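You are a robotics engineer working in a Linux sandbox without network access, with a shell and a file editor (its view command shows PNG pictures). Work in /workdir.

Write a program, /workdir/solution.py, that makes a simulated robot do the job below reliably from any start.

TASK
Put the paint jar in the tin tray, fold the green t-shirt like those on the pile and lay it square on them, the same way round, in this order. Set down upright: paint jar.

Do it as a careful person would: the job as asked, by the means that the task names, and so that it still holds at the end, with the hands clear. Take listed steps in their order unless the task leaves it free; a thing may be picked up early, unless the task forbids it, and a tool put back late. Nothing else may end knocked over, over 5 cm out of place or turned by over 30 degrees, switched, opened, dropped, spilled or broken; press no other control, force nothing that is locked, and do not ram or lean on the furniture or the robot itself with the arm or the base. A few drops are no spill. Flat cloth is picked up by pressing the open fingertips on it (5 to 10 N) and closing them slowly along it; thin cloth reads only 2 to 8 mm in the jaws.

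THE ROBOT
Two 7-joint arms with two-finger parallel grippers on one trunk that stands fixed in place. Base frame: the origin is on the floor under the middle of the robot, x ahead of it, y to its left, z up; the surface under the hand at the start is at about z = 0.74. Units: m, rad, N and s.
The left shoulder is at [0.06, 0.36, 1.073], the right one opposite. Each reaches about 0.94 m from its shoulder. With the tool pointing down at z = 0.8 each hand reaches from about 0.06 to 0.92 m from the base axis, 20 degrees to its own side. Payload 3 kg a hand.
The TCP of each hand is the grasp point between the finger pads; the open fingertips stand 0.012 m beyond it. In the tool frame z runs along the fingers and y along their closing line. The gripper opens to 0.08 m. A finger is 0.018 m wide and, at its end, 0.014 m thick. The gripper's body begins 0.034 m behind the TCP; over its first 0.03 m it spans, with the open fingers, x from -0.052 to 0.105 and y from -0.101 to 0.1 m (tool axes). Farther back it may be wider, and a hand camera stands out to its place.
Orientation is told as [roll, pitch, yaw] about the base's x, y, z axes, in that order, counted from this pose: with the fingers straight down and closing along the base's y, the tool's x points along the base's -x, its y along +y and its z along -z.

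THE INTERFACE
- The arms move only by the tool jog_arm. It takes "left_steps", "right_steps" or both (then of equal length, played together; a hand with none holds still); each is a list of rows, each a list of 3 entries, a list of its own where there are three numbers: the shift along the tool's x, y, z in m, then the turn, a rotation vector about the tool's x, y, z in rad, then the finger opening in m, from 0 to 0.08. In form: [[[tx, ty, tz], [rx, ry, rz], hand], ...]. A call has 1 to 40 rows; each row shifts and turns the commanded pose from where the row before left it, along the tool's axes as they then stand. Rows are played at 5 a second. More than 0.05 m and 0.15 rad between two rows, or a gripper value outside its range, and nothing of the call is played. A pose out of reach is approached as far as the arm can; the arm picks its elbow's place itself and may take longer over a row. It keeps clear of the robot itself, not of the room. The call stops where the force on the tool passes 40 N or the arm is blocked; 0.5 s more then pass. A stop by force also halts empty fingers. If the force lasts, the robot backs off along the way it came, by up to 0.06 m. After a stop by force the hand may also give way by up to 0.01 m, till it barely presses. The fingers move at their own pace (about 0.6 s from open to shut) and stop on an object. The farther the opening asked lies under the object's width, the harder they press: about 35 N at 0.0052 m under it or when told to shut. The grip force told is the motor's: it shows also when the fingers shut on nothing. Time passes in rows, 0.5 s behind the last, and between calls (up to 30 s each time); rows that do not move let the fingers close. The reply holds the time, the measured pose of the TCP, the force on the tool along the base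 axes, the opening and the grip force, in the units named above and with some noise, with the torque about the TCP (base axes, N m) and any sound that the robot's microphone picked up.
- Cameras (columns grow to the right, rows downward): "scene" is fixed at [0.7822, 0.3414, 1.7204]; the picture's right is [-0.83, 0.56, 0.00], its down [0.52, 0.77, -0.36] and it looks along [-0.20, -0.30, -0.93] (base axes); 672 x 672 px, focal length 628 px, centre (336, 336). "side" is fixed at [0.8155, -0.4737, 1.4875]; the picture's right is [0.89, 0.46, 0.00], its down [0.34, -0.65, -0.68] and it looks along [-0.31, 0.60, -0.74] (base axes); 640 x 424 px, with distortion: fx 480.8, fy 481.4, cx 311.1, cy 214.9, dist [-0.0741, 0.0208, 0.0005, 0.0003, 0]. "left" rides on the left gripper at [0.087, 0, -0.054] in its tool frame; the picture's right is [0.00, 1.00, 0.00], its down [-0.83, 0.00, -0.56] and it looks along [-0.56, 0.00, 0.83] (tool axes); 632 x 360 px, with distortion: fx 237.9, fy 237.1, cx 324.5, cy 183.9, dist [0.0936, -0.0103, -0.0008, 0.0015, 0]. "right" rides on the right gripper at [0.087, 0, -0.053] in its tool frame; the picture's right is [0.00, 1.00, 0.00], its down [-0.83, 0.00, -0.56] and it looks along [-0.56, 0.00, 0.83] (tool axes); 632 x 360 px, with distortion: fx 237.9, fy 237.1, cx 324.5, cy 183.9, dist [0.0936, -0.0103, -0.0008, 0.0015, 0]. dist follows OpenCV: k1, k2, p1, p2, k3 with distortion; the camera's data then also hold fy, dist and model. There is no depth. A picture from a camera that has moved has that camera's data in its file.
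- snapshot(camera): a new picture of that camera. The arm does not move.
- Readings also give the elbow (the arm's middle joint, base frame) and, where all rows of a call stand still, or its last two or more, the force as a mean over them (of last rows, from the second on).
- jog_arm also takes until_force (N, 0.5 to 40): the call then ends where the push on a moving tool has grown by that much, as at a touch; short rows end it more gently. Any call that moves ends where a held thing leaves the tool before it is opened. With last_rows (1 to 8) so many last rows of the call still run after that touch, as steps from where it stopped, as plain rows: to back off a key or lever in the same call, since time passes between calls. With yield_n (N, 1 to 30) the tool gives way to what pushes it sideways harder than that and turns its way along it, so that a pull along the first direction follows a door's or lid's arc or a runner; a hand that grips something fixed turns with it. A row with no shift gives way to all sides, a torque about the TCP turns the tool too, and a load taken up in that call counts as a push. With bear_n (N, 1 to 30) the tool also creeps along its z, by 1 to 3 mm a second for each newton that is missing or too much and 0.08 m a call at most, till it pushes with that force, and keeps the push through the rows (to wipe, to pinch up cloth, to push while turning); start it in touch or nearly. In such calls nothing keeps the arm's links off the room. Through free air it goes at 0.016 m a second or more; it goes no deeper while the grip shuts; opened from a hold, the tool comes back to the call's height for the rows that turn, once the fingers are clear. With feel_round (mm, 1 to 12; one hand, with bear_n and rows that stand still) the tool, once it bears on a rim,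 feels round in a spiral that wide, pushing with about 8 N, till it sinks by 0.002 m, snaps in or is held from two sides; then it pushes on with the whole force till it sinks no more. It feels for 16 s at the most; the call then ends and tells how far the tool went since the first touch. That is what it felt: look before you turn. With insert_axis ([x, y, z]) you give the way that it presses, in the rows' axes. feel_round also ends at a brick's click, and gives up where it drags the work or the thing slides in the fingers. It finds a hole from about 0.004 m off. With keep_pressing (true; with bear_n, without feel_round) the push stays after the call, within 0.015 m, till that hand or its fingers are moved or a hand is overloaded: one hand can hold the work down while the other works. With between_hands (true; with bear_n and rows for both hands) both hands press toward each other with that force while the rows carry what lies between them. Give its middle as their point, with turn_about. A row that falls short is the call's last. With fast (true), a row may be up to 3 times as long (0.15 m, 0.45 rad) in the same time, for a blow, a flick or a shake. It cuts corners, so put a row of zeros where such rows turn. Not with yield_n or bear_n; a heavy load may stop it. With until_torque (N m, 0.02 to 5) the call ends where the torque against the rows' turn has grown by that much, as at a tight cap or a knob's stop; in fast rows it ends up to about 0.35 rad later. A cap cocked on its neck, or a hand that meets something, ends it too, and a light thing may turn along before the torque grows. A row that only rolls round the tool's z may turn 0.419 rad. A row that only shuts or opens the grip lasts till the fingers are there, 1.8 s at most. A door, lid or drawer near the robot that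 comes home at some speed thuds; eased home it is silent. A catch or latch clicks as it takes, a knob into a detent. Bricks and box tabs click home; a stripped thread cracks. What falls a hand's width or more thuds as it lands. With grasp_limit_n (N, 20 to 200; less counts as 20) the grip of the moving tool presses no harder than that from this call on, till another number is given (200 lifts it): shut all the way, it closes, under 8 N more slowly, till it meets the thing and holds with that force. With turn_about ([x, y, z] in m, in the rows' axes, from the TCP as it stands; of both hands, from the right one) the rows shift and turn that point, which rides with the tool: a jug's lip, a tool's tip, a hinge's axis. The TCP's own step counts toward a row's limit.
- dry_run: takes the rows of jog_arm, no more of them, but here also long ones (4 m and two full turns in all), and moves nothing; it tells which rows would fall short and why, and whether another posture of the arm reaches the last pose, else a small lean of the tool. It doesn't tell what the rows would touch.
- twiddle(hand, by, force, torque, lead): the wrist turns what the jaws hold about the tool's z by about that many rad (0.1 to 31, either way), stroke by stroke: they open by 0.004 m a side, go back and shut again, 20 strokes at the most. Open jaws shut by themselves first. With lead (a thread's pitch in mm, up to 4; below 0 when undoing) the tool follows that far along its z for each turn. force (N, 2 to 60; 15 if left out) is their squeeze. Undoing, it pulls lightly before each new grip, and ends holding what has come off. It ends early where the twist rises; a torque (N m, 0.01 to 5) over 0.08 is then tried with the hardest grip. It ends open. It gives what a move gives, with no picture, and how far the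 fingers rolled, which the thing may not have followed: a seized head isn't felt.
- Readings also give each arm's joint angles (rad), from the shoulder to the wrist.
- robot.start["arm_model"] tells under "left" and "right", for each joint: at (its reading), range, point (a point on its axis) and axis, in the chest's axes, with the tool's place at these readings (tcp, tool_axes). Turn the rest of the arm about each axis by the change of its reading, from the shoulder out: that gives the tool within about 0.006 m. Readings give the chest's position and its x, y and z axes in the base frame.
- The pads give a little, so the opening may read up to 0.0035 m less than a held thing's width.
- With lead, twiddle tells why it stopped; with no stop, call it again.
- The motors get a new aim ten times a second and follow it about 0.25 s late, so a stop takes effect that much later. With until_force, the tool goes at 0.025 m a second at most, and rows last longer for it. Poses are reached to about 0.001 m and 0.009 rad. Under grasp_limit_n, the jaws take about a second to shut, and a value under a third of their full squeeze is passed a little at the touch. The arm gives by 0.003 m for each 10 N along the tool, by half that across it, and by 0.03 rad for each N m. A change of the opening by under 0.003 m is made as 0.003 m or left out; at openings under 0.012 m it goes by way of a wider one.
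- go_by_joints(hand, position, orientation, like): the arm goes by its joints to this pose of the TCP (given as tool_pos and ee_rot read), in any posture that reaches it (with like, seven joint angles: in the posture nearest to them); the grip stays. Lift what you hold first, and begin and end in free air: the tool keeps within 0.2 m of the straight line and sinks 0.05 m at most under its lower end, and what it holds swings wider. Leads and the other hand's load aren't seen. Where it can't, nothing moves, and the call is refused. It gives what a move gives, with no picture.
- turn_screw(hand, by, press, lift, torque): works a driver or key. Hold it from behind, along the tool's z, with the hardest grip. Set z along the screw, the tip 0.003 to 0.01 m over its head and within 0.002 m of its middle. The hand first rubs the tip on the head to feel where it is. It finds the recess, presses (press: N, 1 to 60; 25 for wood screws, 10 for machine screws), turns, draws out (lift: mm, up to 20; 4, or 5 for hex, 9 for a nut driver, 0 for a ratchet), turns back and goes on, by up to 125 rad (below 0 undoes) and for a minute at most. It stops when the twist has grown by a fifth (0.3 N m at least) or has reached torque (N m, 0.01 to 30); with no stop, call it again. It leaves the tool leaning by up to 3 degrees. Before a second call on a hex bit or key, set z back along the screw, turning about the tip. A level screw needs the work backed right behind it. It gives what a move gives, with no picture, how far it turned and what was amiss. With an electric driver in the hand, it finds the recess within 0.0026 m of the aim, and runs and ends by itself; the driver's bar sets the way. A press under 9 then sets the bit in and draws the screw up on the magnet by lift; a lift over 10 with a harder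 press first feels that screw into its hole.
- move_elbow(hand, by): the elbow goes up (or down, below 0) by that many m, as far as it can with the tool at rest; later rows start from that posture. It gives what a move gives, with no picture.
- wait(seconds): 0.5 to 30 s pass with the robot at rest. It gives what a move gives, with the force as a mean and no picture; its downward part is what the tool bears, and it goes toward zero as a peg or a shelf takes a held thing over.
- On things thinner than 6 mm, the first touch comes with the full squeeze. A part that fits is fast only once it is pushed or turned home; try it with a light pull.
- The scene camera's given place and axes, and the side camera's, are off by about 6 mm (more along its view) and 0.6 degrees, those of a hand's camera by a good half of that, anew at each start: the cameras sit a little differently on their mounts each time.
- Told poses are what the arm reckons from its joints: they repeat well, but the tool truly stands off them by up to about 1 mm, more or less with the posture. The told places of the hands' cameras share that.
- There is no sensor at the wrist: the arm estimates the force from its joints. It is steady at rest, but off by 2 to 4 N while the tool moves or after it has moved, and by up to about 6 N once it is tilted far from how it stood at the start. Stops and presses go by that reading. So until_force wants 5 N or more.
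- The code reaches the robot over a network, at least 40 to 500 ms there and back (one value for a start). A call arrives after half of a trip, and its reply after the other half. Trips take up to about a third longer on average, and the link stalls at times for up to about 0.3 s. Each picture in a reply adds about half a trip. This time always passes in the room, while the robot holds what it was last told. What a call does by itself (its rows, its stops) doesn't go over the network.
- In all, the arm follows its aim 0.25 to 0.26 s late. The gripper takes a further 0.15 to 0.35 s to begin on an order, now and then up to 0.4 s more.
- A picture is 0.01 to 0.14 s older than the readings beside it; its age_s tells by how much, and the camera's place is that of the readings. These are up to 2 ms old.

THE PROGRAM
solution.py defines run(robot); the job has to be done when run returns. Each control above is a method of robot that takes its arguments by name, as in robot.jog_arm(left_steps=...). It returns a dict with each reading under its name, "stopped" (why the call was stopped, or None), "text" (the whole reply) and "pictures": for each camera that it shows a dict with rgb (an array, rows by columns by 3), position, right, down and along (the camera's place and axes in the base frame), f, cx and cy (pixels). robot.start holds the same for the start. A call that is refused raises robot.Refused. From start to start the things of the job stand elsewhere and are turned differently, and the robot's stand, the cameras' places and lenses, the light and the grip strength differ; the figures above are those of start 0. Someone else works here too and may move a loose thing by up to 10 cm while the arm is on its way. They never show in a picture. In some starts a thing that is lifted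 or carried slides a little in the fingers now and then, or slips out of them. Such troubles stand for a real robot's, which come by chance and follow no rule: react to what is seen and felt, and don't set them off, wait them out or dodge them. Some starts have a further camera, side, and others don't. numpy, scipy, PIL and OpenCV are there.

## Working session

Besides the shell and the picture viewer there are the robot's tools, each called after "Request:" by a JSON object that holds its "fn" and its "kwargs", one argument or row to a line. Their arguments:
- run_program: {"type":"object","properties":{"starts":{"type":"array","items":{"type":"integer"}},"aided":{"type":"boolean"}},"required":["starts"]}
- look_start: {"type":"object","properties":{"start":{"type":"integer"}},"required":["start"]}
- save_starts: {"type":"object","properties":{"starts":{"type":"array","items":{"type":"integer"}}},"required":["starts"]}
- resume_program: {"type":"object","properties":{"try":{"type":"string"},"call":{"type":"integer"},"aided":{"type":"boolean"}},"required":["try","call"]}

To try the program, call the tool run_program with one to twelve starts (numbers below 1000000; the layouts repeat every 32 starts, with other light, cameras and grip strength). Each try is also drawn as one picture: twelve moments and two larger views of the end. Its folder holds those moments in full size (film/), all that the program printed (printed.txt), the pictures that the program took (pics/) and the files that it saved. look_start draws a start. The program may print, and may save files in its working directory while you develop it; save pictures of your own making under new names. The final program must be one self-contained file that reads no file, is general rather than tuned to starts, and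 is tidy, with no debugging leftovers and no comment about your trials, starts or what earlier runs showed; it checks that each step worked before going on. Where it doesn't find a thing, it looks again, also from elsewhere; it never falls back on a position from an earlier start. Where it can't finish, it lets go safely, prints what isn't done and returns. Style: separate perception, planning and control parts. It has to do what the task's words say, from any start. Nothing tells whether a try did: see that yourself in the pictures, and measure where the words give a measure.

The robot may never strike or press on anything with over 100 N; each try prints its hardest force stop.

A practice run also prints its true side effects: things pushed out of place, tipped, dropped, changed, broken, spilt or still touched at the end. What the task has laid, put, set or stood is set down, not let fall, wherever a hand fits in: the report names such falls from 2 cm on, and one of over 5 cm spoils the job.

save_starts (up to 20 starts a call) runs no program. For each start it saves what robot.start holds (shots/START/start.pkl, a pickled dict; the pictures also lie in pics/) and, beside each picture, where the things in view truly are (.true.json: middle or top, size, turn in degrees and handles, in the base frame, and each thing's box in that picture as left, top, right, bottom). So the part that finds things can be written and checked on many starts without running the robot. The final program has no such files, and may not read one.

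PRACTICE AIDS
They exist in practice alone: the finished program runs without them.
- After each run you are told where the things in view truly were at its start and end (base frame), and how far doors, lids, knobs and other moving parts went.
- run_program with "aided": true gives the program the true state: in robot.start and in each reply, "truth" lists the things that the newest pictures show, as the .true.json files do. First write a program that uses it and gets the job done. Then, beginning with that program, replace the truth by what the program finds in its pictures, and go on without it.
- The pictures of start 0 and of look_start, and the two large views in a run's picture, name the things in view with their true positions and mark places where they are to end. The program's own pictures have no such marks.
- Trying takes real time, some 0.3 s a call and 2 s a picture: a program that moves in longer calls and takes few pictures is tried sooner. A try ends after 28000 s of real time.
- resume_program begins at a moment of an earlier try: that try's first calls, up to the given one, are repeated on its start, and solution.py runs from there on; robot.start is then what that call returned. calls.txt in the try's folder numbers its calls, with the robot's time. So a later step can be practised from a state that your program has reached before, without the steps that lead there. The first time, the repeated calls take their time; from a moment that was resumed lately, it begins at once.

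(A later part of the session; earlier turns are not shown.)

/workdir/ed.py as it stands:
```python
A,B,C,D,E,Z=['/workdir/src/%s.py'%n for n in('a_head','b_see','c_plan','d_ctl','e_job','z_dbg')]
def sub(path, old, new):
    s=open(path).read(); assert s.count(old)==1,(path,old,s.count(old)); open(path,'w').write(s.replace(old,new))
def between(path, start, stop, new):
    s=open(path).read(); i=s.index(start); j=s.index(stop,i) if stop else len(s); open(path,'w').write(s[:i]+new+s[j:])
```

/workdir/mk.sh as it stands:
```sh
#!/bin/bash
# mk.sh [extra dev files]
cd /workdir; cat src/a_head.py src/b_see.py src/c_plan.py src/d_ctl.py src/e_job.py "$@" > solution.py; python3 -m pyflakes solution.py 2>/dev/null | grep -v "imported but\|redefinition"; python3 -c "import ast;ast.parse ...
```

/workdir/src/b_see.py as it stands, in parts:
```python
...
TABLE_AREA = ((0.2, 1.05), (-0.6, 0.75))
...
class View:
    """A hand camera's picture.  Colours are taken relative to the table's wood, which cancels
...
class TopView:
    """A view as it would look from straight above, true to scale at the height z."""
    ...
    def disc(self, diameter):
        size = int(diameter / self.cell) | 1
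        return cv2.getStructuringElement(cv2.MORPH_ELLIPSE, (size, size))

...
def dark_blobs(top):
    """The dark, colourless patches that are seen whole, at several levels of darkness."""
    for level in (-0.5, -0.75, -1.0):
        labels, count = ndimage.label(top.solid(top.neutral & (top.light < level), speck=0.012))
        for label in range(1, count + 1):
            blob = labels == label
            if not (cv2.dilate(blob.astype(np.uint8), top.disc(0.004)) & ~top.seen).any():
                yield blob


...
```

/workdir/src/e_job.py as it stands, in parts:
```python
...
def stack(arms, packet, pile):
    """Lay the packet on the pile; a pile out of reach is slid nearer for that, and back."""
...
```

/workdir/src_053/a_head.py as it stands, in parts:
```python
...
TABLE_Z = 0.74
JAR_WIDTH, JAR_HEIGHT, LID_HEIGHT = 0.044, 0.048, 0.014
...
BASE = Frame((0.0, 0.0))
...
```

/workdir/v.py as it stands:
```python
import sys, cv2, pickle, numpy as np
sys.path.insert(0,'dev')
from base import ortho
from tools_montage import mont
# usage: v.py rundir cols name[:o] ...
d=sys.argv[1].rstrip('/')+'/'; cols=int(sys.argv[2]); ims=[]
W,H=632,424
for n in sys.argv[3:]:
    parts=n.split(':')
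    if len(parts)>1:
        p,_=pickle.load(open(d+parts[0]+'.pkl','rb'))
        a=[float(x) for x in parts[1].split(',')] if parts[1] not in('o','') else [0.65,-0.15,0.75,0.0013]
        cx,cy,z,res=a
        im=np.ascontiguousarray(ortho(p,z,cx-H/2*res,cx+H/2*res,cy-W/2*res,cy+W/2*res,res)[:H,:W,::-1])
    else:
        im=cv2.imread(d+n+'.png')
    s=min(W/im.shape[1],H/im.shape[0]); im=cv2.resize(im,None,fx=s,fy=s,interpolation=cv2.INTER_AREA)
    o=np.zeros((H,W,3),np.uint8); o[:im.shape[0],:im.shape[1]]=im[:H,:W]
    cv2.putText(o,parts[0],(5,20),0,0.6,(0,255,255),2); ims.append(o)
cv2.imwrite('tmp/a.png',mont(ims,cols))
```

```bash
cd /workdir; cat src/d_ctl.py src/e_job.py
```

```text
# ---------------------------------------------------------------------------------------------
# Control
# ---------------------------------------------------------------------------------------------
ROWS_PER_CALL = 40
PINCH_FORCE = 7
CLOTH_FELT = 0.001      # the least opening that tells of cloth between the shut fingers


class Stopped(Unfinished):
    """The robot ended a move early: it met something or lost what it held."""


class Arms:
    """Drives the two arms along poses given in the base frame."""

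    def __init__(self, robot):
        self.robot, self.state = robot, robot.start
        self.opening = {hand: OPEN for hand in HANDS}
        self.camera_error = {hand: np.zeros(3) for hand in HANDS}

    def pose(self, hand):
        roll, pitch, yaw = self.state[f"{hand}_ee_rot"]
        return Pose(np.array(self.state[f"{hand}_tool_pos"], float), tool_axes(yaw, pitch, roll), self.opening[hand])

    def poses(self):
        return {hand: self.pose(hand) for hand in HANDS}

    def width(self, hand):
        return self.state[f"{hand}_width"]

    def look(self, hand):
        picture = self.robot.snapshot(camera=hand)["pictures"][hand]
        position = picture["position"] + self.pose(hand).axes @ self.camera_error[hand]
        return View({**picture, "position": position}, self.width(hand))

    def rows(self, stages, step, turn):
        """Split the way through the stages (each a pose for every moving hand) into rows."""
        rows, last = [], self.poses()
        for stage in stages:
            count = int(np.ceil(max(max(np.linalg.norm(pose.point - last[hand].point) / step,
                                        np.linalg.norm(last[hand].turn_to(pose)) / turn, 1)
                                    for hand, pose in stage.items())))
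            rows += [{hand: last[hand].toward(pose, (k + 1) / count) for hand, pose in stage.items()} for k in range(count)]
            last = stage
        return rows

    def jog(self, rows, **options):
        steps = {}
        for hand in rows[0]:
            poses = [self.pose(hand)] + [row[hand] for row in rows]
            steps[f"{hand}_steps"] = [[(a.axes.T @ (b.point - a.point)).tolist(), a.turn_to(b).tolist(), float(b.opening)]
                                      for a, b in zip(poses, poses[1:])]
            self.opening[hand] = poses[-1].opening
        self.state = self.robot.jog_arm(**steps, **options)

    def gap(self, row):
        """How far the hands stand from a row, with a radian counted as 0.1 m."""
        return max(np.linalg.norm(pose.point - self.pose(hand).point) + 0.1 * np.linalg.norm(pose.turn_to(self.pose(hand)))
                   for hand, pose in row.items())

    def move(self, paths, step=0.045, turn=0.14):
        """Follow equally long paths together, going on where a row falls short."""
        stages = [dict(zip(paths, poses)) for poses in zip(*paths.values())]
        for _ in range(10):
            rows = self.rows(stages, step, turn)
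            self.jog(rows[:ROWS_PER_CALL])
            if self.state["stopped"]:
                raise Stopped(self.state["stopped"])
            gaps = np.array([self.gap(row) for row in rows[:ROWS_PER_CALL]])
            stages = rows[np.flatnonzero(gaps < gaps.min() + 0.003)[-1] + 1:]
            if not stages:
                return
        raise Stopped("the arm cannot follow its path")

    def go(self, hand, *poses, **pace):
        self.move({hand: poses}, **pace)

    def swing(self, hand, pose):
        """Go through free air to a pose, with the elbow upright as at the start."""
        angles = Rotation.from_matrix(pose.axes @ tool_axes()).as_euler("xyz")
        try:
            self.state = self.robot.go_by_joints(hand=hand, position=pose.point.tolist(), orientation=angles.tolist(),
                                                 like=list(self.robot.start[f"{hand}_joint angles"]))
        except self.robot.Refused:
            self.go(hand, pose)
        if self.state["stopped"]:
            raise Stopped(self.state["stopped"])

    def settle(self, hand):
        """Bring an arm whose elbow has wandered back to its upright posture."""
        if abs(self.state[f"{hand}_joint angles"][2]) > 0.2:
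            self.swing(hand, self.pose(hand))

    def feel(self, hand, pose):
        """Go gently to a pose close by; tells whether the hand touched something on the way."""
        self.jog(self.rows([{hand: pose}], 0.005, 0.14), until_force=7)
        return bool(self.state["stopped"])

    def lower(self, hand, z):
        pose = self.pose(hand)
        return self.feel(hand, pose.moved((z - pose.point[2]) * UP))

    def bear(self, paths, force):
        """Follow short paths while pressing along the fingers."""
        self.jog([dict(zip(paths, poses)) for poses in zip(*paths.values())], bear_n=force)
        if self.state["stopped"]:
            raise Stopped(self.state["stopped"])

    def press(self, hands, force):
        """Sink on to what lies under the fingers; returns the reading that stands for the force."""
        reading = force + float(np.clip(max(self.state[f"{hand}_wrist_force"][2] for hand in hands), -2, 3))
        self.bear({hand: [self.pose(hand)] * 9 for hand in hands}, reading)
        return reading

    def pinch(self, pinches, force=PINCH_FORCE):
        """Pinch up cloth from just above it; tells whether every hand got some."""
        self.move({hand: [pinch.pose.moved(0.03 * UP), pinch.pose] for hand, pinch in pinches.items()})
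        force = self.press(pinches, force)
        self.bear({hand: [self.pose(hand).moved(share * pinch.draw).opened(0.0) for share in (0.1, 0.55, 1.0, 1.0)]
                   for hand, pinch in pinches.items()}, force)
        return all(self.width(hand) > CLOTH_FELT for hand in pinches)

    def unpinch(self, pinches):
        """Undo a pinch where it was made."""
        paths = {}
        for hand, pinch in pinches.items():
            raised = self.pose(hand).moved(0.005 * UP)
            opening = [raised.moved(-share * pinch.draw).opened(pinch.pose.opening) for share in (0.1, 0.55, 1.0, 1.0)]
            paths[hand] = [raised, *opening, pinch.pose.moved(0.04 * UP)]
        self.move(paths)

    def let_go(self, hands=HANDS):
        """Open the fingers where they are and rise clear of the table."""
        poses = {hand: self.pose(hand).opened(np.clip(self.width(hand) + 0.025, self.opening[hand], OPEN)) for hand in hands}
        self.move({hand: [pose] * 4 + [pose.moved(max(TABLE_Z + 0.16 - pose.point[2], 0.0) * UP)]
                   for hand, pose in poses.items()}, step=0.03)


# ---------------------------------------------------------------------------------------------
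# The job
# ---------------------------------------------------------------------------------------------
# Tries at the packet's edge: the inner finger's sweep, and the least opening that tells of both halves.
EDGE_TRIES = ((0.005, 0.0042), (0.018, 0.0035), (0.018, CLOTH_FELT), (0.005, CLOTH_FELT))


def search(arms, hand, find, name, *first_poses):
    """Look for a thing from one place after another."""
    for pose in [*first_poses, *survey_poses(hand)]:
        if arms.gap({hand: pose}) > 0.01:
            arms.go(hand, pose)
        found = find(arms.look(hand))
        if found is not None:
            return found
    raise Unfinished(f"the {name} was not found")


def calibrate(arms, hand, frame, z, find):
    """Learn how a hand's camera sits on its mount from two views of one thing."""
    poses, marks = calibration_poses(hand, frame, z), []
    for pose in poses:
        arms.go(hand, pose)
        marks.append(find(arms.look(hand)))
    if None not in marks:
        middle = marks[1].local(frame.origin)
        arms.camera_error[hand] += mount_error(poses, [mark.at(*middle) for mark in marks])


def in_tray(jar, tray):
    return np.abs(tray.local(jar)).max() < (TRAY_SIDE - JAR_WIDTH) / 2 - 0.004


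def holds_jar(arms):
    return arms.opening["left"] == 0.0 and abs(arms.width("left") - JAR_WIDTH) < 0.008


def grip_jar(arms, jar, yaw, pitch):
    """Come down on the jar, looking on the way; tells whether it is held."""
    for back, z, leeway in ((0.03, TABLE_Z + 0.16, 0.03), (0.0, TABLE_Z + 0.075, 0.015)):
        arms.go("left", within_reach("left", Pose(Frame(jar, yaw).at(-back, 0, z), tool_axes(yaw), OPEN)))
        seen = find_jar(arms.look("left"), around(jar, 0.16))
        if seen is None or level_distance(seen, jar) > leeway:
            return False
        jar = seen
    arms.go("left", Pose(jar + (TABLE_Z + JAR_HEIGHT + FINGERTIP + 0.006) * UP, tool_axes(yaw, -pitch), OPEN))
    if arms.lower("left", JAR_GRIP_Z):
        return False
    arms.go("left", arms.pose("left").opened(0.0))
    return holds_jar(arms)


def tray_under_hand(arms, tray):
    """Where the tray is now; the hand rises for a second look if the jar hides it."""
    def look():
        return find_tray(arms.look("left"), least=0.3, area=around(tray.origin, 0.2))

    seen = look()
    if seen is None:
        arms.go("left", arms.pose("left").moved(0.08 * UP), step=0.02)
        seen = look()
    return seen or tray


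def set_jar_down(arms, tray, pile, wall_y):
    """Carry the jar low to the tray, follow that if it has been moved, and lower the jar till it stands."""
    held = arms.pose("left")
    arms.go("left", held.moved((JAR_CARRY_Z - held.point[2]) * UP), step=0.015)
    for _ in range(3):
        landing = jar_landing(held, tray, wall_y)
        arms.go("left", *jar_detour(arms.pose("left"), landing, pile), landing, step=0.03)
        aim, tray = tray, tray_under_hand(arms, tray)
        if level_distance(aim.origin, tray.origin) < 0.012:
            break
    arms.lower("left", JAR_GRIP_Z - 0.008)


def put_jar_in_tray(arms, pile, wall_y):
    for _ in range(8):
        tray = search(arms, "left", find_tray, "tin tray")
        jar = search(arms, "left", find_jar, "upright paint jar")
        if in_tray(jar, tray):
            return
        try:
            if grip_jar(arms, jar, *jar_attitude(jar, tray, pile, wall_y)):
                set_jar_down(arms, tray, pile, wall_y)
        except Stopped as stop:
            print(f"Taking the jar again: {stop}")
            if holds_jar(arms):
                arms.lower("left", JAR_GRIP_Z - 0.008)
        arms.let_go(["left"])
    raise Unfinished("the jar did not stay in the tray")


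def draw_in(arms, shirt, distance, room):
    """Slide the open shirt toward the robot with the fingertips of both hands."""
    u = 0.03 + max(distance - room, 0.0)
    spots = {hand: Pose(shirt.at(u, 0.115 * SIDE[hand], TOUCH_Z + 0.008), tool_axes(shirt.yaw), 0.075) for hand in HANDS}
    arms.move({hand: [spot.moved(0.09 * UP), spot] for hand, spot in spots.items()})
    force = arms.press(HANDS, 5)
    gone = np.linspace(0, distance, int(distance / 0.012) + 2)[1:]
    arms.bear({hand: [pose.moved(-shirt.u * part) for part in gone] for hand, pose in arms.poses().items()}, force)
    parked = {"left": survey_poses("left")[0], "right": shirt_view(shirt.shifted(-distance))}
    arms.move({hand: [pose.moved(0.05 * UP), parked[hand]] for hand, pose in arms.poses().items()})


def bring_in_reach(arms):
    """Find the open shirt, draw it nearer if need be, and return where it lies then."""
    shirt = search(arms, "right", find_shirt, "open t-shirt")
    calibrate(arms, "right", shirt.shifted(SHIRT_LENGTH / 2), TABLE_Z + 0.4, find_shirt)
    arms.go("right", shirt_view(shirt))
    view = arms.look("right")
    shirt = find_shirt(view) or search(arms, "right", find_shirt, "open t-shirt")
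    room = min(table_edge(view, shirt.at(0, side * HEM_HALF), -shirt.u) for side in (1, -1)) - 0.012
    distance = draw_distance(shirt, room)
    if not distance:
        return shirt
    draw_in(arms, shirt, distance, room)
    return search(arms, "right", find_shirt, "open t-shirt", shirt_view(shirt.shifted(-distance)))


def fold_side(arms, shirt, side, u, v):
    pinch, arc = side_fold(shirt, side, u, v)
    arms.go("right", pinch.pose.moved(0.05 * UP))
    for force in (PINCH_FORCE, PINCH_FORCE + 3):
        if arms.pinch({"right": pinch}, force):
            arms.go("right", *arc)
            arms.go("right", *slip_off(arms.pose("right"), -side * shirt.v, 0.03))
            return
        arms.unpinch({"right": pinch})


def fold_sides(arms, shirt):
    """Fold both sides in, and again whatever still sticks out; returns the strip."""
    folds = [(side, *SLEEVE_ROOT) for side in (-1, 1)]
    for _ in range(4):
        for fold in folds:
            try:
                fold_side(arms, shirt, *fold)
            except Stopped as stop:
                print(f"A side fold ended early: {stop}")
                arms.let_go(["right"])
        outline, strip = search(arms, "right", lambda view: find_strip(view, shirt), "t-shirt", shirt_view(shirt))
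        folds = folds_left(outline)
        if not folds:
            return strip
    raise Unfinished("the shirt's sides did not stay folded in")


def take(arms, pinches, approach):
    """Bring both hands in from their own sides and pinch, harder if the first try gets nothing."""
    arms.move({hand: [pinch.pose.moved(approach[hand])] for hand, pinch in pinches.items()})
    for force in (PINCH_FORCE, PINCH_FORCE + 2, PINCH_FORCE + 3):
        if arms.pinch(pinches, force):
            return
        arms.unpinch(pinches)
    raise Unfinished("the fingers got no hold of the cloth")


def fold_in_half(arms, strip, pile):
    """Fold the hem up to the shoulders; returns the packet."""
    frame = strip.frame
    take(arms, hem_pinches(strip), {hand: 0.12 * UP + 0.1 * frame.u + 0.08 * SIDE[hand] * frame.v for hand in HANDS})
    lift, arc, frame = half_fold(strip, arms.poses())
    arms.move(lift, step=0.02)
    arms.move(arc)
    arms.move({hand: slip_off(pose, frame.u, 0.034) for hand, pose in arms.poses().items()})
    return measure_packet(arms, frame.shifted(SHIRT_LENGTH - PILE_LENGTH), pile)


def measure_packet(arms, frame, pile):
    """Lift both hands off the packet and trace it."""
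    parked = {"left": pile_view(pile), "right": view_pose(frame, 0.055, TABLE_Z + 0.34)}
    arms.move({hand: [pose.moved(0.11 * UP - 0.08 * frame.u + 0.12 * SIDE[hand] * frame.v), parked[hand]]
               for hand, pose in arms.poses().items()})
    return search(arms, "right", lambda view: find_packet(view, frame), "t-shirt folded in half", parked["right"])


def lower_half_left(arms, packet):
    """Tells whether cloth still lies on the table under the raised edge."""
    u = edge_places(packet)["left"]
    edge = packet.edges(u - 0.01, u + 0.01)[0]
    area = ((u - 0.03, u + 0.02), (edge - 0.03, edge - 0.005))
    return cloth_share(arms.look("left"), packet.frame, TABLE_Z + 0.004, area) > 0.4


def lift_edge(arms, packet, pile):
    """Take both halves of the packet by their left edge; returns the packet and the grip."""
    for sweep, least in EDGE_TRIES:
        frame, pinches = packet.frame, edge_pinches(packet, sweep)
        arms.settle("right")
        take(arms, pinches, {"left": 0.13 * UP + 0.08 * frame.v, "right": 0.13 * UP - 0.04 * frame.u - 0.08 * frame.v})
        if arms.width("left") > least:
            held = arms.poses()
            raised = peel(packet, held)
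            arms.move(raised, step=0.03, turn=0.12)
            if not lower_half_left(arms, packet):
                return packet, held
            arms.move({hand: [raised[hand][0], held[hand].moved(0.003 * UP)] for hand in HANDS}, step=0.02)
        arms.unpinch(pinches)
        packet = measure_packet(arms, frame, pile)
    raise Unfinished("the fingers did not get both halves of the packet")


def go_over_pile(arms, pile):
    arms.go("left", pile_view(pile))
    arms.settle("left")


def measure_pile(arms, pile):
    """The pile as it lies now, the print on its top shirt and the y of the wall beside it."""
    for _ in range(3):
        go_over_pile(arms, pile)
        view = arms.look("left")
        seen = find_pile(view, area=around(pile.origin, 0.3))
        model = seen and find_print(view, seen, PILE_Z)
        if model:
            return seen, model, find_wall(view, seen)
        pile = search(arms, "left", find_pile, "pile")
    raise Unfinished("the pile's top could not be made out")


def push_pile(arms, pile, side, distance):
    """Slide the pile along the table with two fingertips; tells whether they found room beside it."""
    for gap in (0.008, 0.018) if side > 0 else (0.035, 0.05):
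        beside = beside_pile(pile, side, gap)
        above = beside.moved(0.07 * UP)
        arms.go("left", above.moved(0.07 * UP - 0.05 * pile.v), above.moved(-0.025 * pile.v))
        if arms.feel("left", above):
            arms.go("left", arms.pose("left").moved(-0.002 * pile.v))
        if not arms.lower("left", beside.point[2]):
            arms.go("left", beside_pile(pile, side, -distance), step=0.006)
            clear = beside_pile(pile, side, 0.015 - distance)
            arms.go("left", clear, clear.moved(0.12 * UP))
            return True
        arms.go("left", arms.pose("left").moved(0.03 * UP - 0.005 * pile.v))
    return False


def lay_on_pile(arms, packet, pile, wall_y):
    """Turn the packet over on to the pile."""
    packet, held = lift_edge(arms, packet, pile)
    carry, arc = page_turn(packet, held, pile, wall_y)
    arms.move(carry, step=0.03, turn=0.12)
    arms.move(arc)
    arms.move({hand: brush_off(pose, pile) for hand, pose in arms.poses().items()})
    arms.move(withdrawal(arms.poses(), pile))
    arms.swing("left", pile_view(pile))
    arms.swing("right", survey_poses("right")[0])


def wipe(arms, path):
    """Press the left fingertips on the laid shirt and follow a short path."""
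    arms.go("left", path[0].moved(0.03 * UP), path[0])
    force = arms.press(["left"], STROKE_FORCE)
    sunk = arms.pose("left").point - path[0].point
    arms.bear({"left": [pose.moved(sunk) for pose in path[1:]]}, force)
    arms.go("left", arms.pose("left").moved(0.04 * UP))


def laid_offset(arms, pile, model):
    """How far the laid shirt lies off the one under it; it has to show its front."""
    go_over_pile(arms, pile)
    found = search(arms, "left", lambda view: find_print(view, pile, LAID_Z), "laid shirt's front", pile_view(pile))
    return print_offset(pile, model, found)


def smooth(arms, pile, model):
    """Stroke the slack out of the laid shirt and square it with the pile."""
    for path in strokes(pile, laid_offset(arms, pile, model)):
        wipe(arms, path)
    for slides_left in (2, 1, 0):
        offset = laid_offset(arms, pile, model)
        path = squaring(pile, offset)
        if path is None or not slides_left:
            break
        wipe(arms, path)
    if np.abs(offset).max() > 0.025:
        raise Unfinished("the shirt does not lie square on the pile")


def stack(arms, packet, pile):
    """Lay the packet on the pile; a pile out of reach is slid nearer for that, and back."""
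    calibrate(arms, "left", pile, PILE_Z + 0.27, lambda view: find_print(view, pile, PILE_Z))
    home, home_model, wall_y = measure_pile(arms, pile)
    pile, model, distance = home, home_model, slide_distance(home)
    slid = distance > 0 and push_pile(arms, home, 1, distance)
    if slid:
        pile, model, _ = measure_pile(arms, home.shifted(0, -distance))
    lay_on_pile(arms, packet, pile, wall_y)
    try:
        smooth(arms, pile, model)
    finally:
        if slid:
            push_pile(arms, pile, -1, pile.local(home.origin)[1])
    if slid and np.hypot(*laid_offset(arms, home, home_model)) > 0.04:
        raise Unfinished("the pile is not back in its place")
    return home


def run(robot):
    arms = Arms(robot)
    to_do = "the jar in the tray, the shirt folded and on the pile"
    try:
        arms.move({hand: survey_poses(hand)[:1] for hand in HANDS})
        pile, wall_y = search(arms, "left", find_pile_and_wall, "pile")
        put_jar_in_tray(arms, pile, wall_y)
        to_do = "the shirt folded and on the pile"
        packet = fold_in_half(arms, fold_sides(arms, bring_in_reach(arms)), pile)
        to_do = "the shirt square on the pile"
        pile = stack(arms, packet, pile)
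        to_do = "the jar still in the tray at the end"
        put_jar_in_tray(arms, pile, wall_y)
    except (Unfinished, robot.Refused) as trouble:
        print(f"Not done: {to_do} ({trouble}).")
        with suppress(Stopped, robot.Refused):
            arms.let_go()
```

```bash
cd /workdir; sed -i 's/^print(.lid light/for r in R:\n    if r[1] is not None and r[2] is not None and level_distance(r[1],r[2])>0.004: print("DIFF",r)\nprint('"'"'lid light/' /tmp/v.py; time python3 /tmp/v.py 2>&1 | tail -70
```

```text
442 old miss 47 new miss 15
diff mm [1.000e-01 2.400e+00 4.000e+00 4.607e+02]
DIFF ('runs/048_start322/pics/022_left.json', array([0.76886399, 0.36455871, 0.        ]), array([0.76496863, 0.36553137, 0.        ]), np.float32(-1.0639231))
DIFF ('runs/049_start341/pics/107_left.json', array([0.85915047, 0.30512804, 0.        ]), array([0.85545149, 0.30323694, 0.        ]), np.float32(-1.0805821))
DIFF ('runs/053_start372/pics/009_left.json', array([0.8867876 , 0.13443272, 0.        ]), array([0.88228914, 0.13537859, 0.        ]), np.float32(-0.95110023))
DIFF ('runs/053_start379/pics/023_left.json', array([0.37637215, 0.43552277, 0.        ]), array([0.83531557, 0.39514139, 0.        ]), np.float32(-1.0172677))
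DIFF ('runs/053_start379/pics/147_left.json', array([0.83984605, 0.39314124, 0.        ]), array([0.83628728, 0.39497815, 0.        ]), np.float32(-1.0852482))
lid light [-1.24 -1.13 -0.98 -0.87 -0.83]
start322 116 False [0.765 0.366]
start322 117 False [0.766 0.365]
start322 119 False [0.764 0.366]
start322 121 False [0.766 0.366]
start323 139 False [0.757 0.381]
start323 140 False [0.756 0.381]
start323 144 False [0.76  0.382]
start325 121 False [0.817 0.38 ]
start325 122 False [0.817 0.381]
start329 116 False [0.741 0.408]
start329 117 False [0.741 0.408]
start334 115 False [0.714 0.391]
start334 116 False [0.713 0.391]
start343 115 False [0.847 0.319]
start343 116 False [0.847 0.32 ]
start344 023 False [0.826 0.368]
start344 120 False [0.825 0.368]
start344 121 False [0.826 0.368]
start344 123 False [0.825 0.367]
start347 137 False [0.838 0.383]
start347 138 False [0.838 0.383]
start347 140 False [0.838 0.383]
start350 111 False [0.835 0.333]
start350 112 False [0.835 0.333]
start355 120 False [0.753 0.376]
start355 121 False [0.753 0.376]
start356 021 False [0.762 0.48 ]
start356 022 False [0.762 0.48 ]
start356 119 False [0.764 0.481]
start356 124 False [0.763 0.478]
start379 146 False [0.836 0.395]
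start379 149 False [0.836 0.395]
(0.55, 0.215) [array([0.698, 0.195, 0.807])]
(0.64, 0.184) [array([0.698, 0.195, 0.807])]
(0.7, 0.15) []
(0.45, 0.2) [array([0.698, 0.195, 0.807])]
(0.6, 0.1) [array([0.698, 0.195, 0.807])]
real	0m47.245s
user	1m22.115s
sys	0m9.042s
```

```bash
cd /workdir; cat runs/053_start379/printed.txt; sed -n 1,40p runs/053_start379/calls.txt | cut -c1-160; python3 -c "
from PIL import Image
im=Image.open('runs/053_start379/pics/023_left.png'); im.resize((1264,720)).save('tmp/a.png')"
```

```text
1 1.8 s jog_arm
2 2.0 s snapshot
3 2.5 s snapshot
4 2.9 s snapshot
5 5.2 s jog_arm
6 5.4 s snapshot
7 6.9 s jog_arm
8 7.1 s snapshot
9 8.1 s jog_arm
10 10.2 s jog_arm
11 12.2 s jog_arm
12 13.5 s jog_arm
13 15.2 s jog_arm
14 15.4 s snapshot
15 17.8 s jog_arm
16 20.7 s jog_arm
17 23.4 s jog_arm
18 23.6 s snapshot
19 24.0 s snapshot
20 26.9 s jog_arm
21 27.1 s snapshot
22 28.9 s jog_arm
23 31.2 s jog_arm
24 31.4 s snapshot
25 31.8 s snapshot
26 32.2 s snapshot
27 35.8 s jog_arm
28 36.0 s snapshot
29 39.7 s jog_arm
30 39.9 s snapshot
31 41.4 s jog_arm
32 41.6 s snapshot
33 45.3 s jog_arm
34 48.0 s jog_arm
35 49.7 s jog_arm
36 52.9 s jog_arm
37 53.1 s snapshot
38 56.3 s jog_arm
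39 57.4 s jog_arm
40 60.0 s jog_arm
```

View /workdir/tmp/a.png

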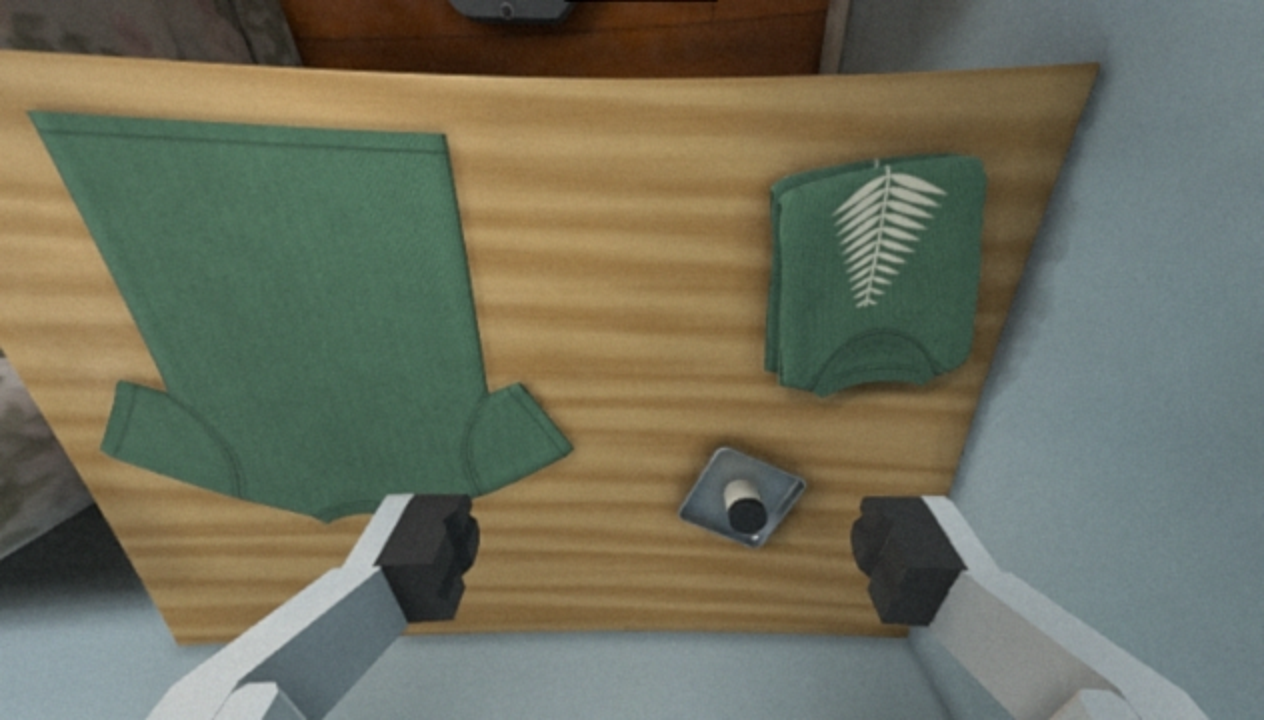

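```bash
cd /workdir; cat > /tmp/v2.py <<'EOF'
import sys, cv2, json, glob, numpy as np, pickle
from PIL import Image
from multiprocessing import Pool
exec(open('src/a_head.py').read()+open('src/b_see.py').read()+open('src/c_plan.py').read())
def load(j):
    p={k:(np.array(v) if isinstance(v,list) else v) for k,v in json.load(open(j)).items()}
    p['rgb']=np.array(Image.open(j[:-4]+'png').convert('RGB')); return p
def one(j):
    view=View(load(j),0.08)
    lid_z = TABLE_Z + JAR_HEIGHT - LID_HEIGHT / 3
    top = TopView(view, BASE, lid_z, TABLE_AREA, cell=0.0015)
    out=[]
    for blob in dark_blobs(top):
        i, jj = np.nonzero(blob)
        points = np.stack([top.u[i], top.v[jj]])
        middle = np.append(points.mean(1), lid_z)
        short, long = 4 * np.sqrt(np.maximum(np.linalg.eigvalsh(np.cov(points)), 0))
        sight = middle - view.camera["position"]
        rim = LID_HEIGHT / 2 * np.hypot(*sight[:2]) / abs(sight[2])
        error = max(abs(short - JAR_WIDTH) / 0.01, abs(long - JAR_WIDTH - rim) / (0.009 + rim))
        if error<1.3:
            b=blob.astype(np.uint8)
            ring=(cv2.dilate(b,top.disc(0.03))>cv2.dilate(b,top.disc(0.008)))&top.seen
            big=(cv2.dilate(b,top.disc(0.2))>0)&top.seen
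            out.append((j,middle[:2].round(3),round(error,2),round(float(np.median(top.light[ring])-np.median(top.light[blob])),2),round(float((top.wood|top.cloth)[big].mean()),2)))
    return out
js=[j for d in sorted(glob.glob('runs/04[89]_*')+glob.glob('runs/05[03]_*')) for j in sorted(glob.glob(d+'/pics/*_left.json'))[1:]]
js=[j for j in js if json.load(open(j))['position'][2]>1.15 or int(j[-13:-10])<13]
R=[r for o in Pool(4).map(one,js) for r in o]
pickle.dump(R,open('/tmp/R.pkl','wb'))
far=[r for r in R if r[1][0]<0.5 or r[1][0]>0.97 or r[1][1]<-0.05 or r[1][1]>0.58]
for r in far: print(r)
g=[r for r in R if not any(r is f for f in far)]
print(len(g),np.percentile([r[3] for r in g],[0,1,5,50,100]),np.percentile([r[4] for r in g],[0,1,5,50,100]))
print(np.min([r[1] for r in g],0),np.max([r[1] for r in g],0))
EOF
python3 /tmp/v2.py
```

```text
('runs/053_start379/pics/004_left.json', array([0.376, 0.437]), np.float64(1.19), 0.1, 0.61)
('runs/053_start379/pics/022_left.json', array([0.377, 0.437]), np.float64(0.99), 0.12, 0.6)
('runs/053_start379/pics/023_left.json', array([0.376, 0.436]), np.float64(0.31), 0.11, 0.6)
967 [0.62 0.67 0.7  0.79 0.97] [0.44 0.47 0.67 0.74 0.96]
[0.55  0.112] [0.887 0.482]
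```

```bash
cd /workdir; cat > /tmp/e8.py <<'EOF'
exec(open('/workdir/ed.py').read())
sub(B, '''    """The dark, colourless patches that are seen whole, at several levels of darkness."""
''','''    """The dark, colourless patches that are seen whole and stand out from what is round them."""
''')
sub(B, '''            if not (cv2.dilate(blob.astype(np.uint8), top.disc(0.004)) & ~top.seen).any():
                yield blob
''','''            border, halo = (cv2.dilate(blob.astype(np.uint8), top.disc(size)) > 0 for size in (0.004, 0.03))
            ring = halo & ~blob & top.seen
            if top.seen[border].all() and np.median(top.light[ring]) - np.median(top.light[blob]) > 0.3:
                yield blob
''')
EOF
python3 /tmp/e8.py; python3 /tmp/v2.py;  time python3 /tmp/v.py 2>&1 | head -9; ./mk.sh; cat runs/053_start363/printed.txt; sed -n 1,30p runs/053_start363/calls.txt
```

```text
967 [0.62 0.67 0.7  0.79 0.97] [0.44 0.47 0.67 0.74 0.96]
[0.55  0.112] [0.887 0.482]
442 old miss 47 new miss 15
diff mm [1.000e-01 2.400e+00 4.000e+00 4.607e+02]
DIFF ('runs/048_start322/pics/022_left.json', array([0.76886399, 0.36455871, 0.        ]), array([0.76496863, 0.36553137, 0.        ]), np.float32(-1.0639231))
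DIFF ('runs/049_start341/pics/107_left.json', array([0.85915047, 0.30512804, 0.        ]), array([0.85545149, 0.30323694, 0.        ]), np.float32(-1.0805821))
DIFF ('runs/053_start372/pics/009_left.json', array([0.8867876 , 0.13443272, 0.        ]), array([0.88228914, 0.13537859, 0.        ]), np.float32(-0.95110023))
DIFF ('runs/053_start379/pics/023_left.json', array([0.37637215, 0.43552277, 0.        ]), array([0.83531557, 0.39514139, 0.        ]), np.float32(-1.0172677))
DIFF ('runs/053_start379/pics/147_left.json', array([0.83984605, 0.39314124, 0.        ]), array([0.83628728, 0.39497815, 0.        ]), np.float32(-1.0852482))
lid light [-1.24 -1.13 -0.98 -0.87 -0.83]
start322 116 False [0.765 0.366]
1 1.3 s jog_arm
2 1.5 s snapshot
3 2.1 s snapshot
4 2.6 s snapshot
5 5.0 s jog_arm
6 5.3 s snapshot
7 6.8 s jog_arm
8 7.1 s snapshot
9 9.4 s jog_arm
10 11.6 s jog_arm
11 11.8 s snapshot
12 12.4 s snapshot
13 14.8 s jog_arm
14 15.1 s snapshot
15 16.6 s jog_arm
16 16.9 s snapshot
17 18.0 s jog_arm
18 20.2 s jog_arm
19 22.9 s jog_arm
20 24.2 s jog_arm
21 27.2 s jog_arm
22 27.5 s snapshot
23 30.1 s jog_arm
24 33.1 s jog_arm
25 35.9 s jog_arm
26 36.2 s snapshot
27 36.7 s snapshot
28 37.2 s snapshot
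29 40.9 s jog_arm
30 41.1 s snapshot
real	0m57.510s
user	1m39.490s
sys	0m12.673s
```

Request:
{"fn": "resume_program", "kwargs": {
  "try": "053_start363",
  "call": 10
}}

```text
start 363: the program ran to its end; ended at 198 s after 98 calls; force stops 0; side effects: none; picture: runs/054_start363/film.png
truly, at the start (base frame, m): paint jar middle [0.64, 0.183, 0.764], turned 101.0 degrees; tin tray top [0.83, 0.35, 0.744], turned -85.0 degrees; green t-shirt middle [0.701, -0.176, 0.742], its own corners (two of the hem, then the upper outer ends) [[0.46, -0.329, 0.742], [0.48, 0.003, 0.742], [0.83, 0.069, 0.743], [0.801, -0.435, 0.743]], the middle of its top edge [0.904, -0.188, 0.742], 100% lying open; folded green t-shirt middle [0.567, 0.358, 0.771], turned -99.0 degrees; folded green t-shirt middle [0.564, 0.345, 0.75], turned -102.0 degrees; tin tray middle [0.83, 0.35, 0.75], turned -85.0 degrees
truly, at the end (base frame, m): paint jar middle [0.825, 0.347, 0.768], turned 106.0 degrees; tin tray top [0.83, 0.35, 0.744], turned -85.0 degrees; green t-shirt middle [0.557, 0.357, 0.793], its own corners (two of the hem, then the upper outer ends) [[0.675, 0.395, 0.783], [0.64, 0.271, 0.788], [0.595, 0.327, 0.791], [0.577, 0.3, 0.783]], the middle of its top edge [0.666, 0.353, 0.789], 26% lying open; folded green t-shirt middle [0.567, 0.358, 0.771], turned -99.0 degrees; folded green t-shirt middle [0.564, 0.345, 0.75], turned -102.0 degrees
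```

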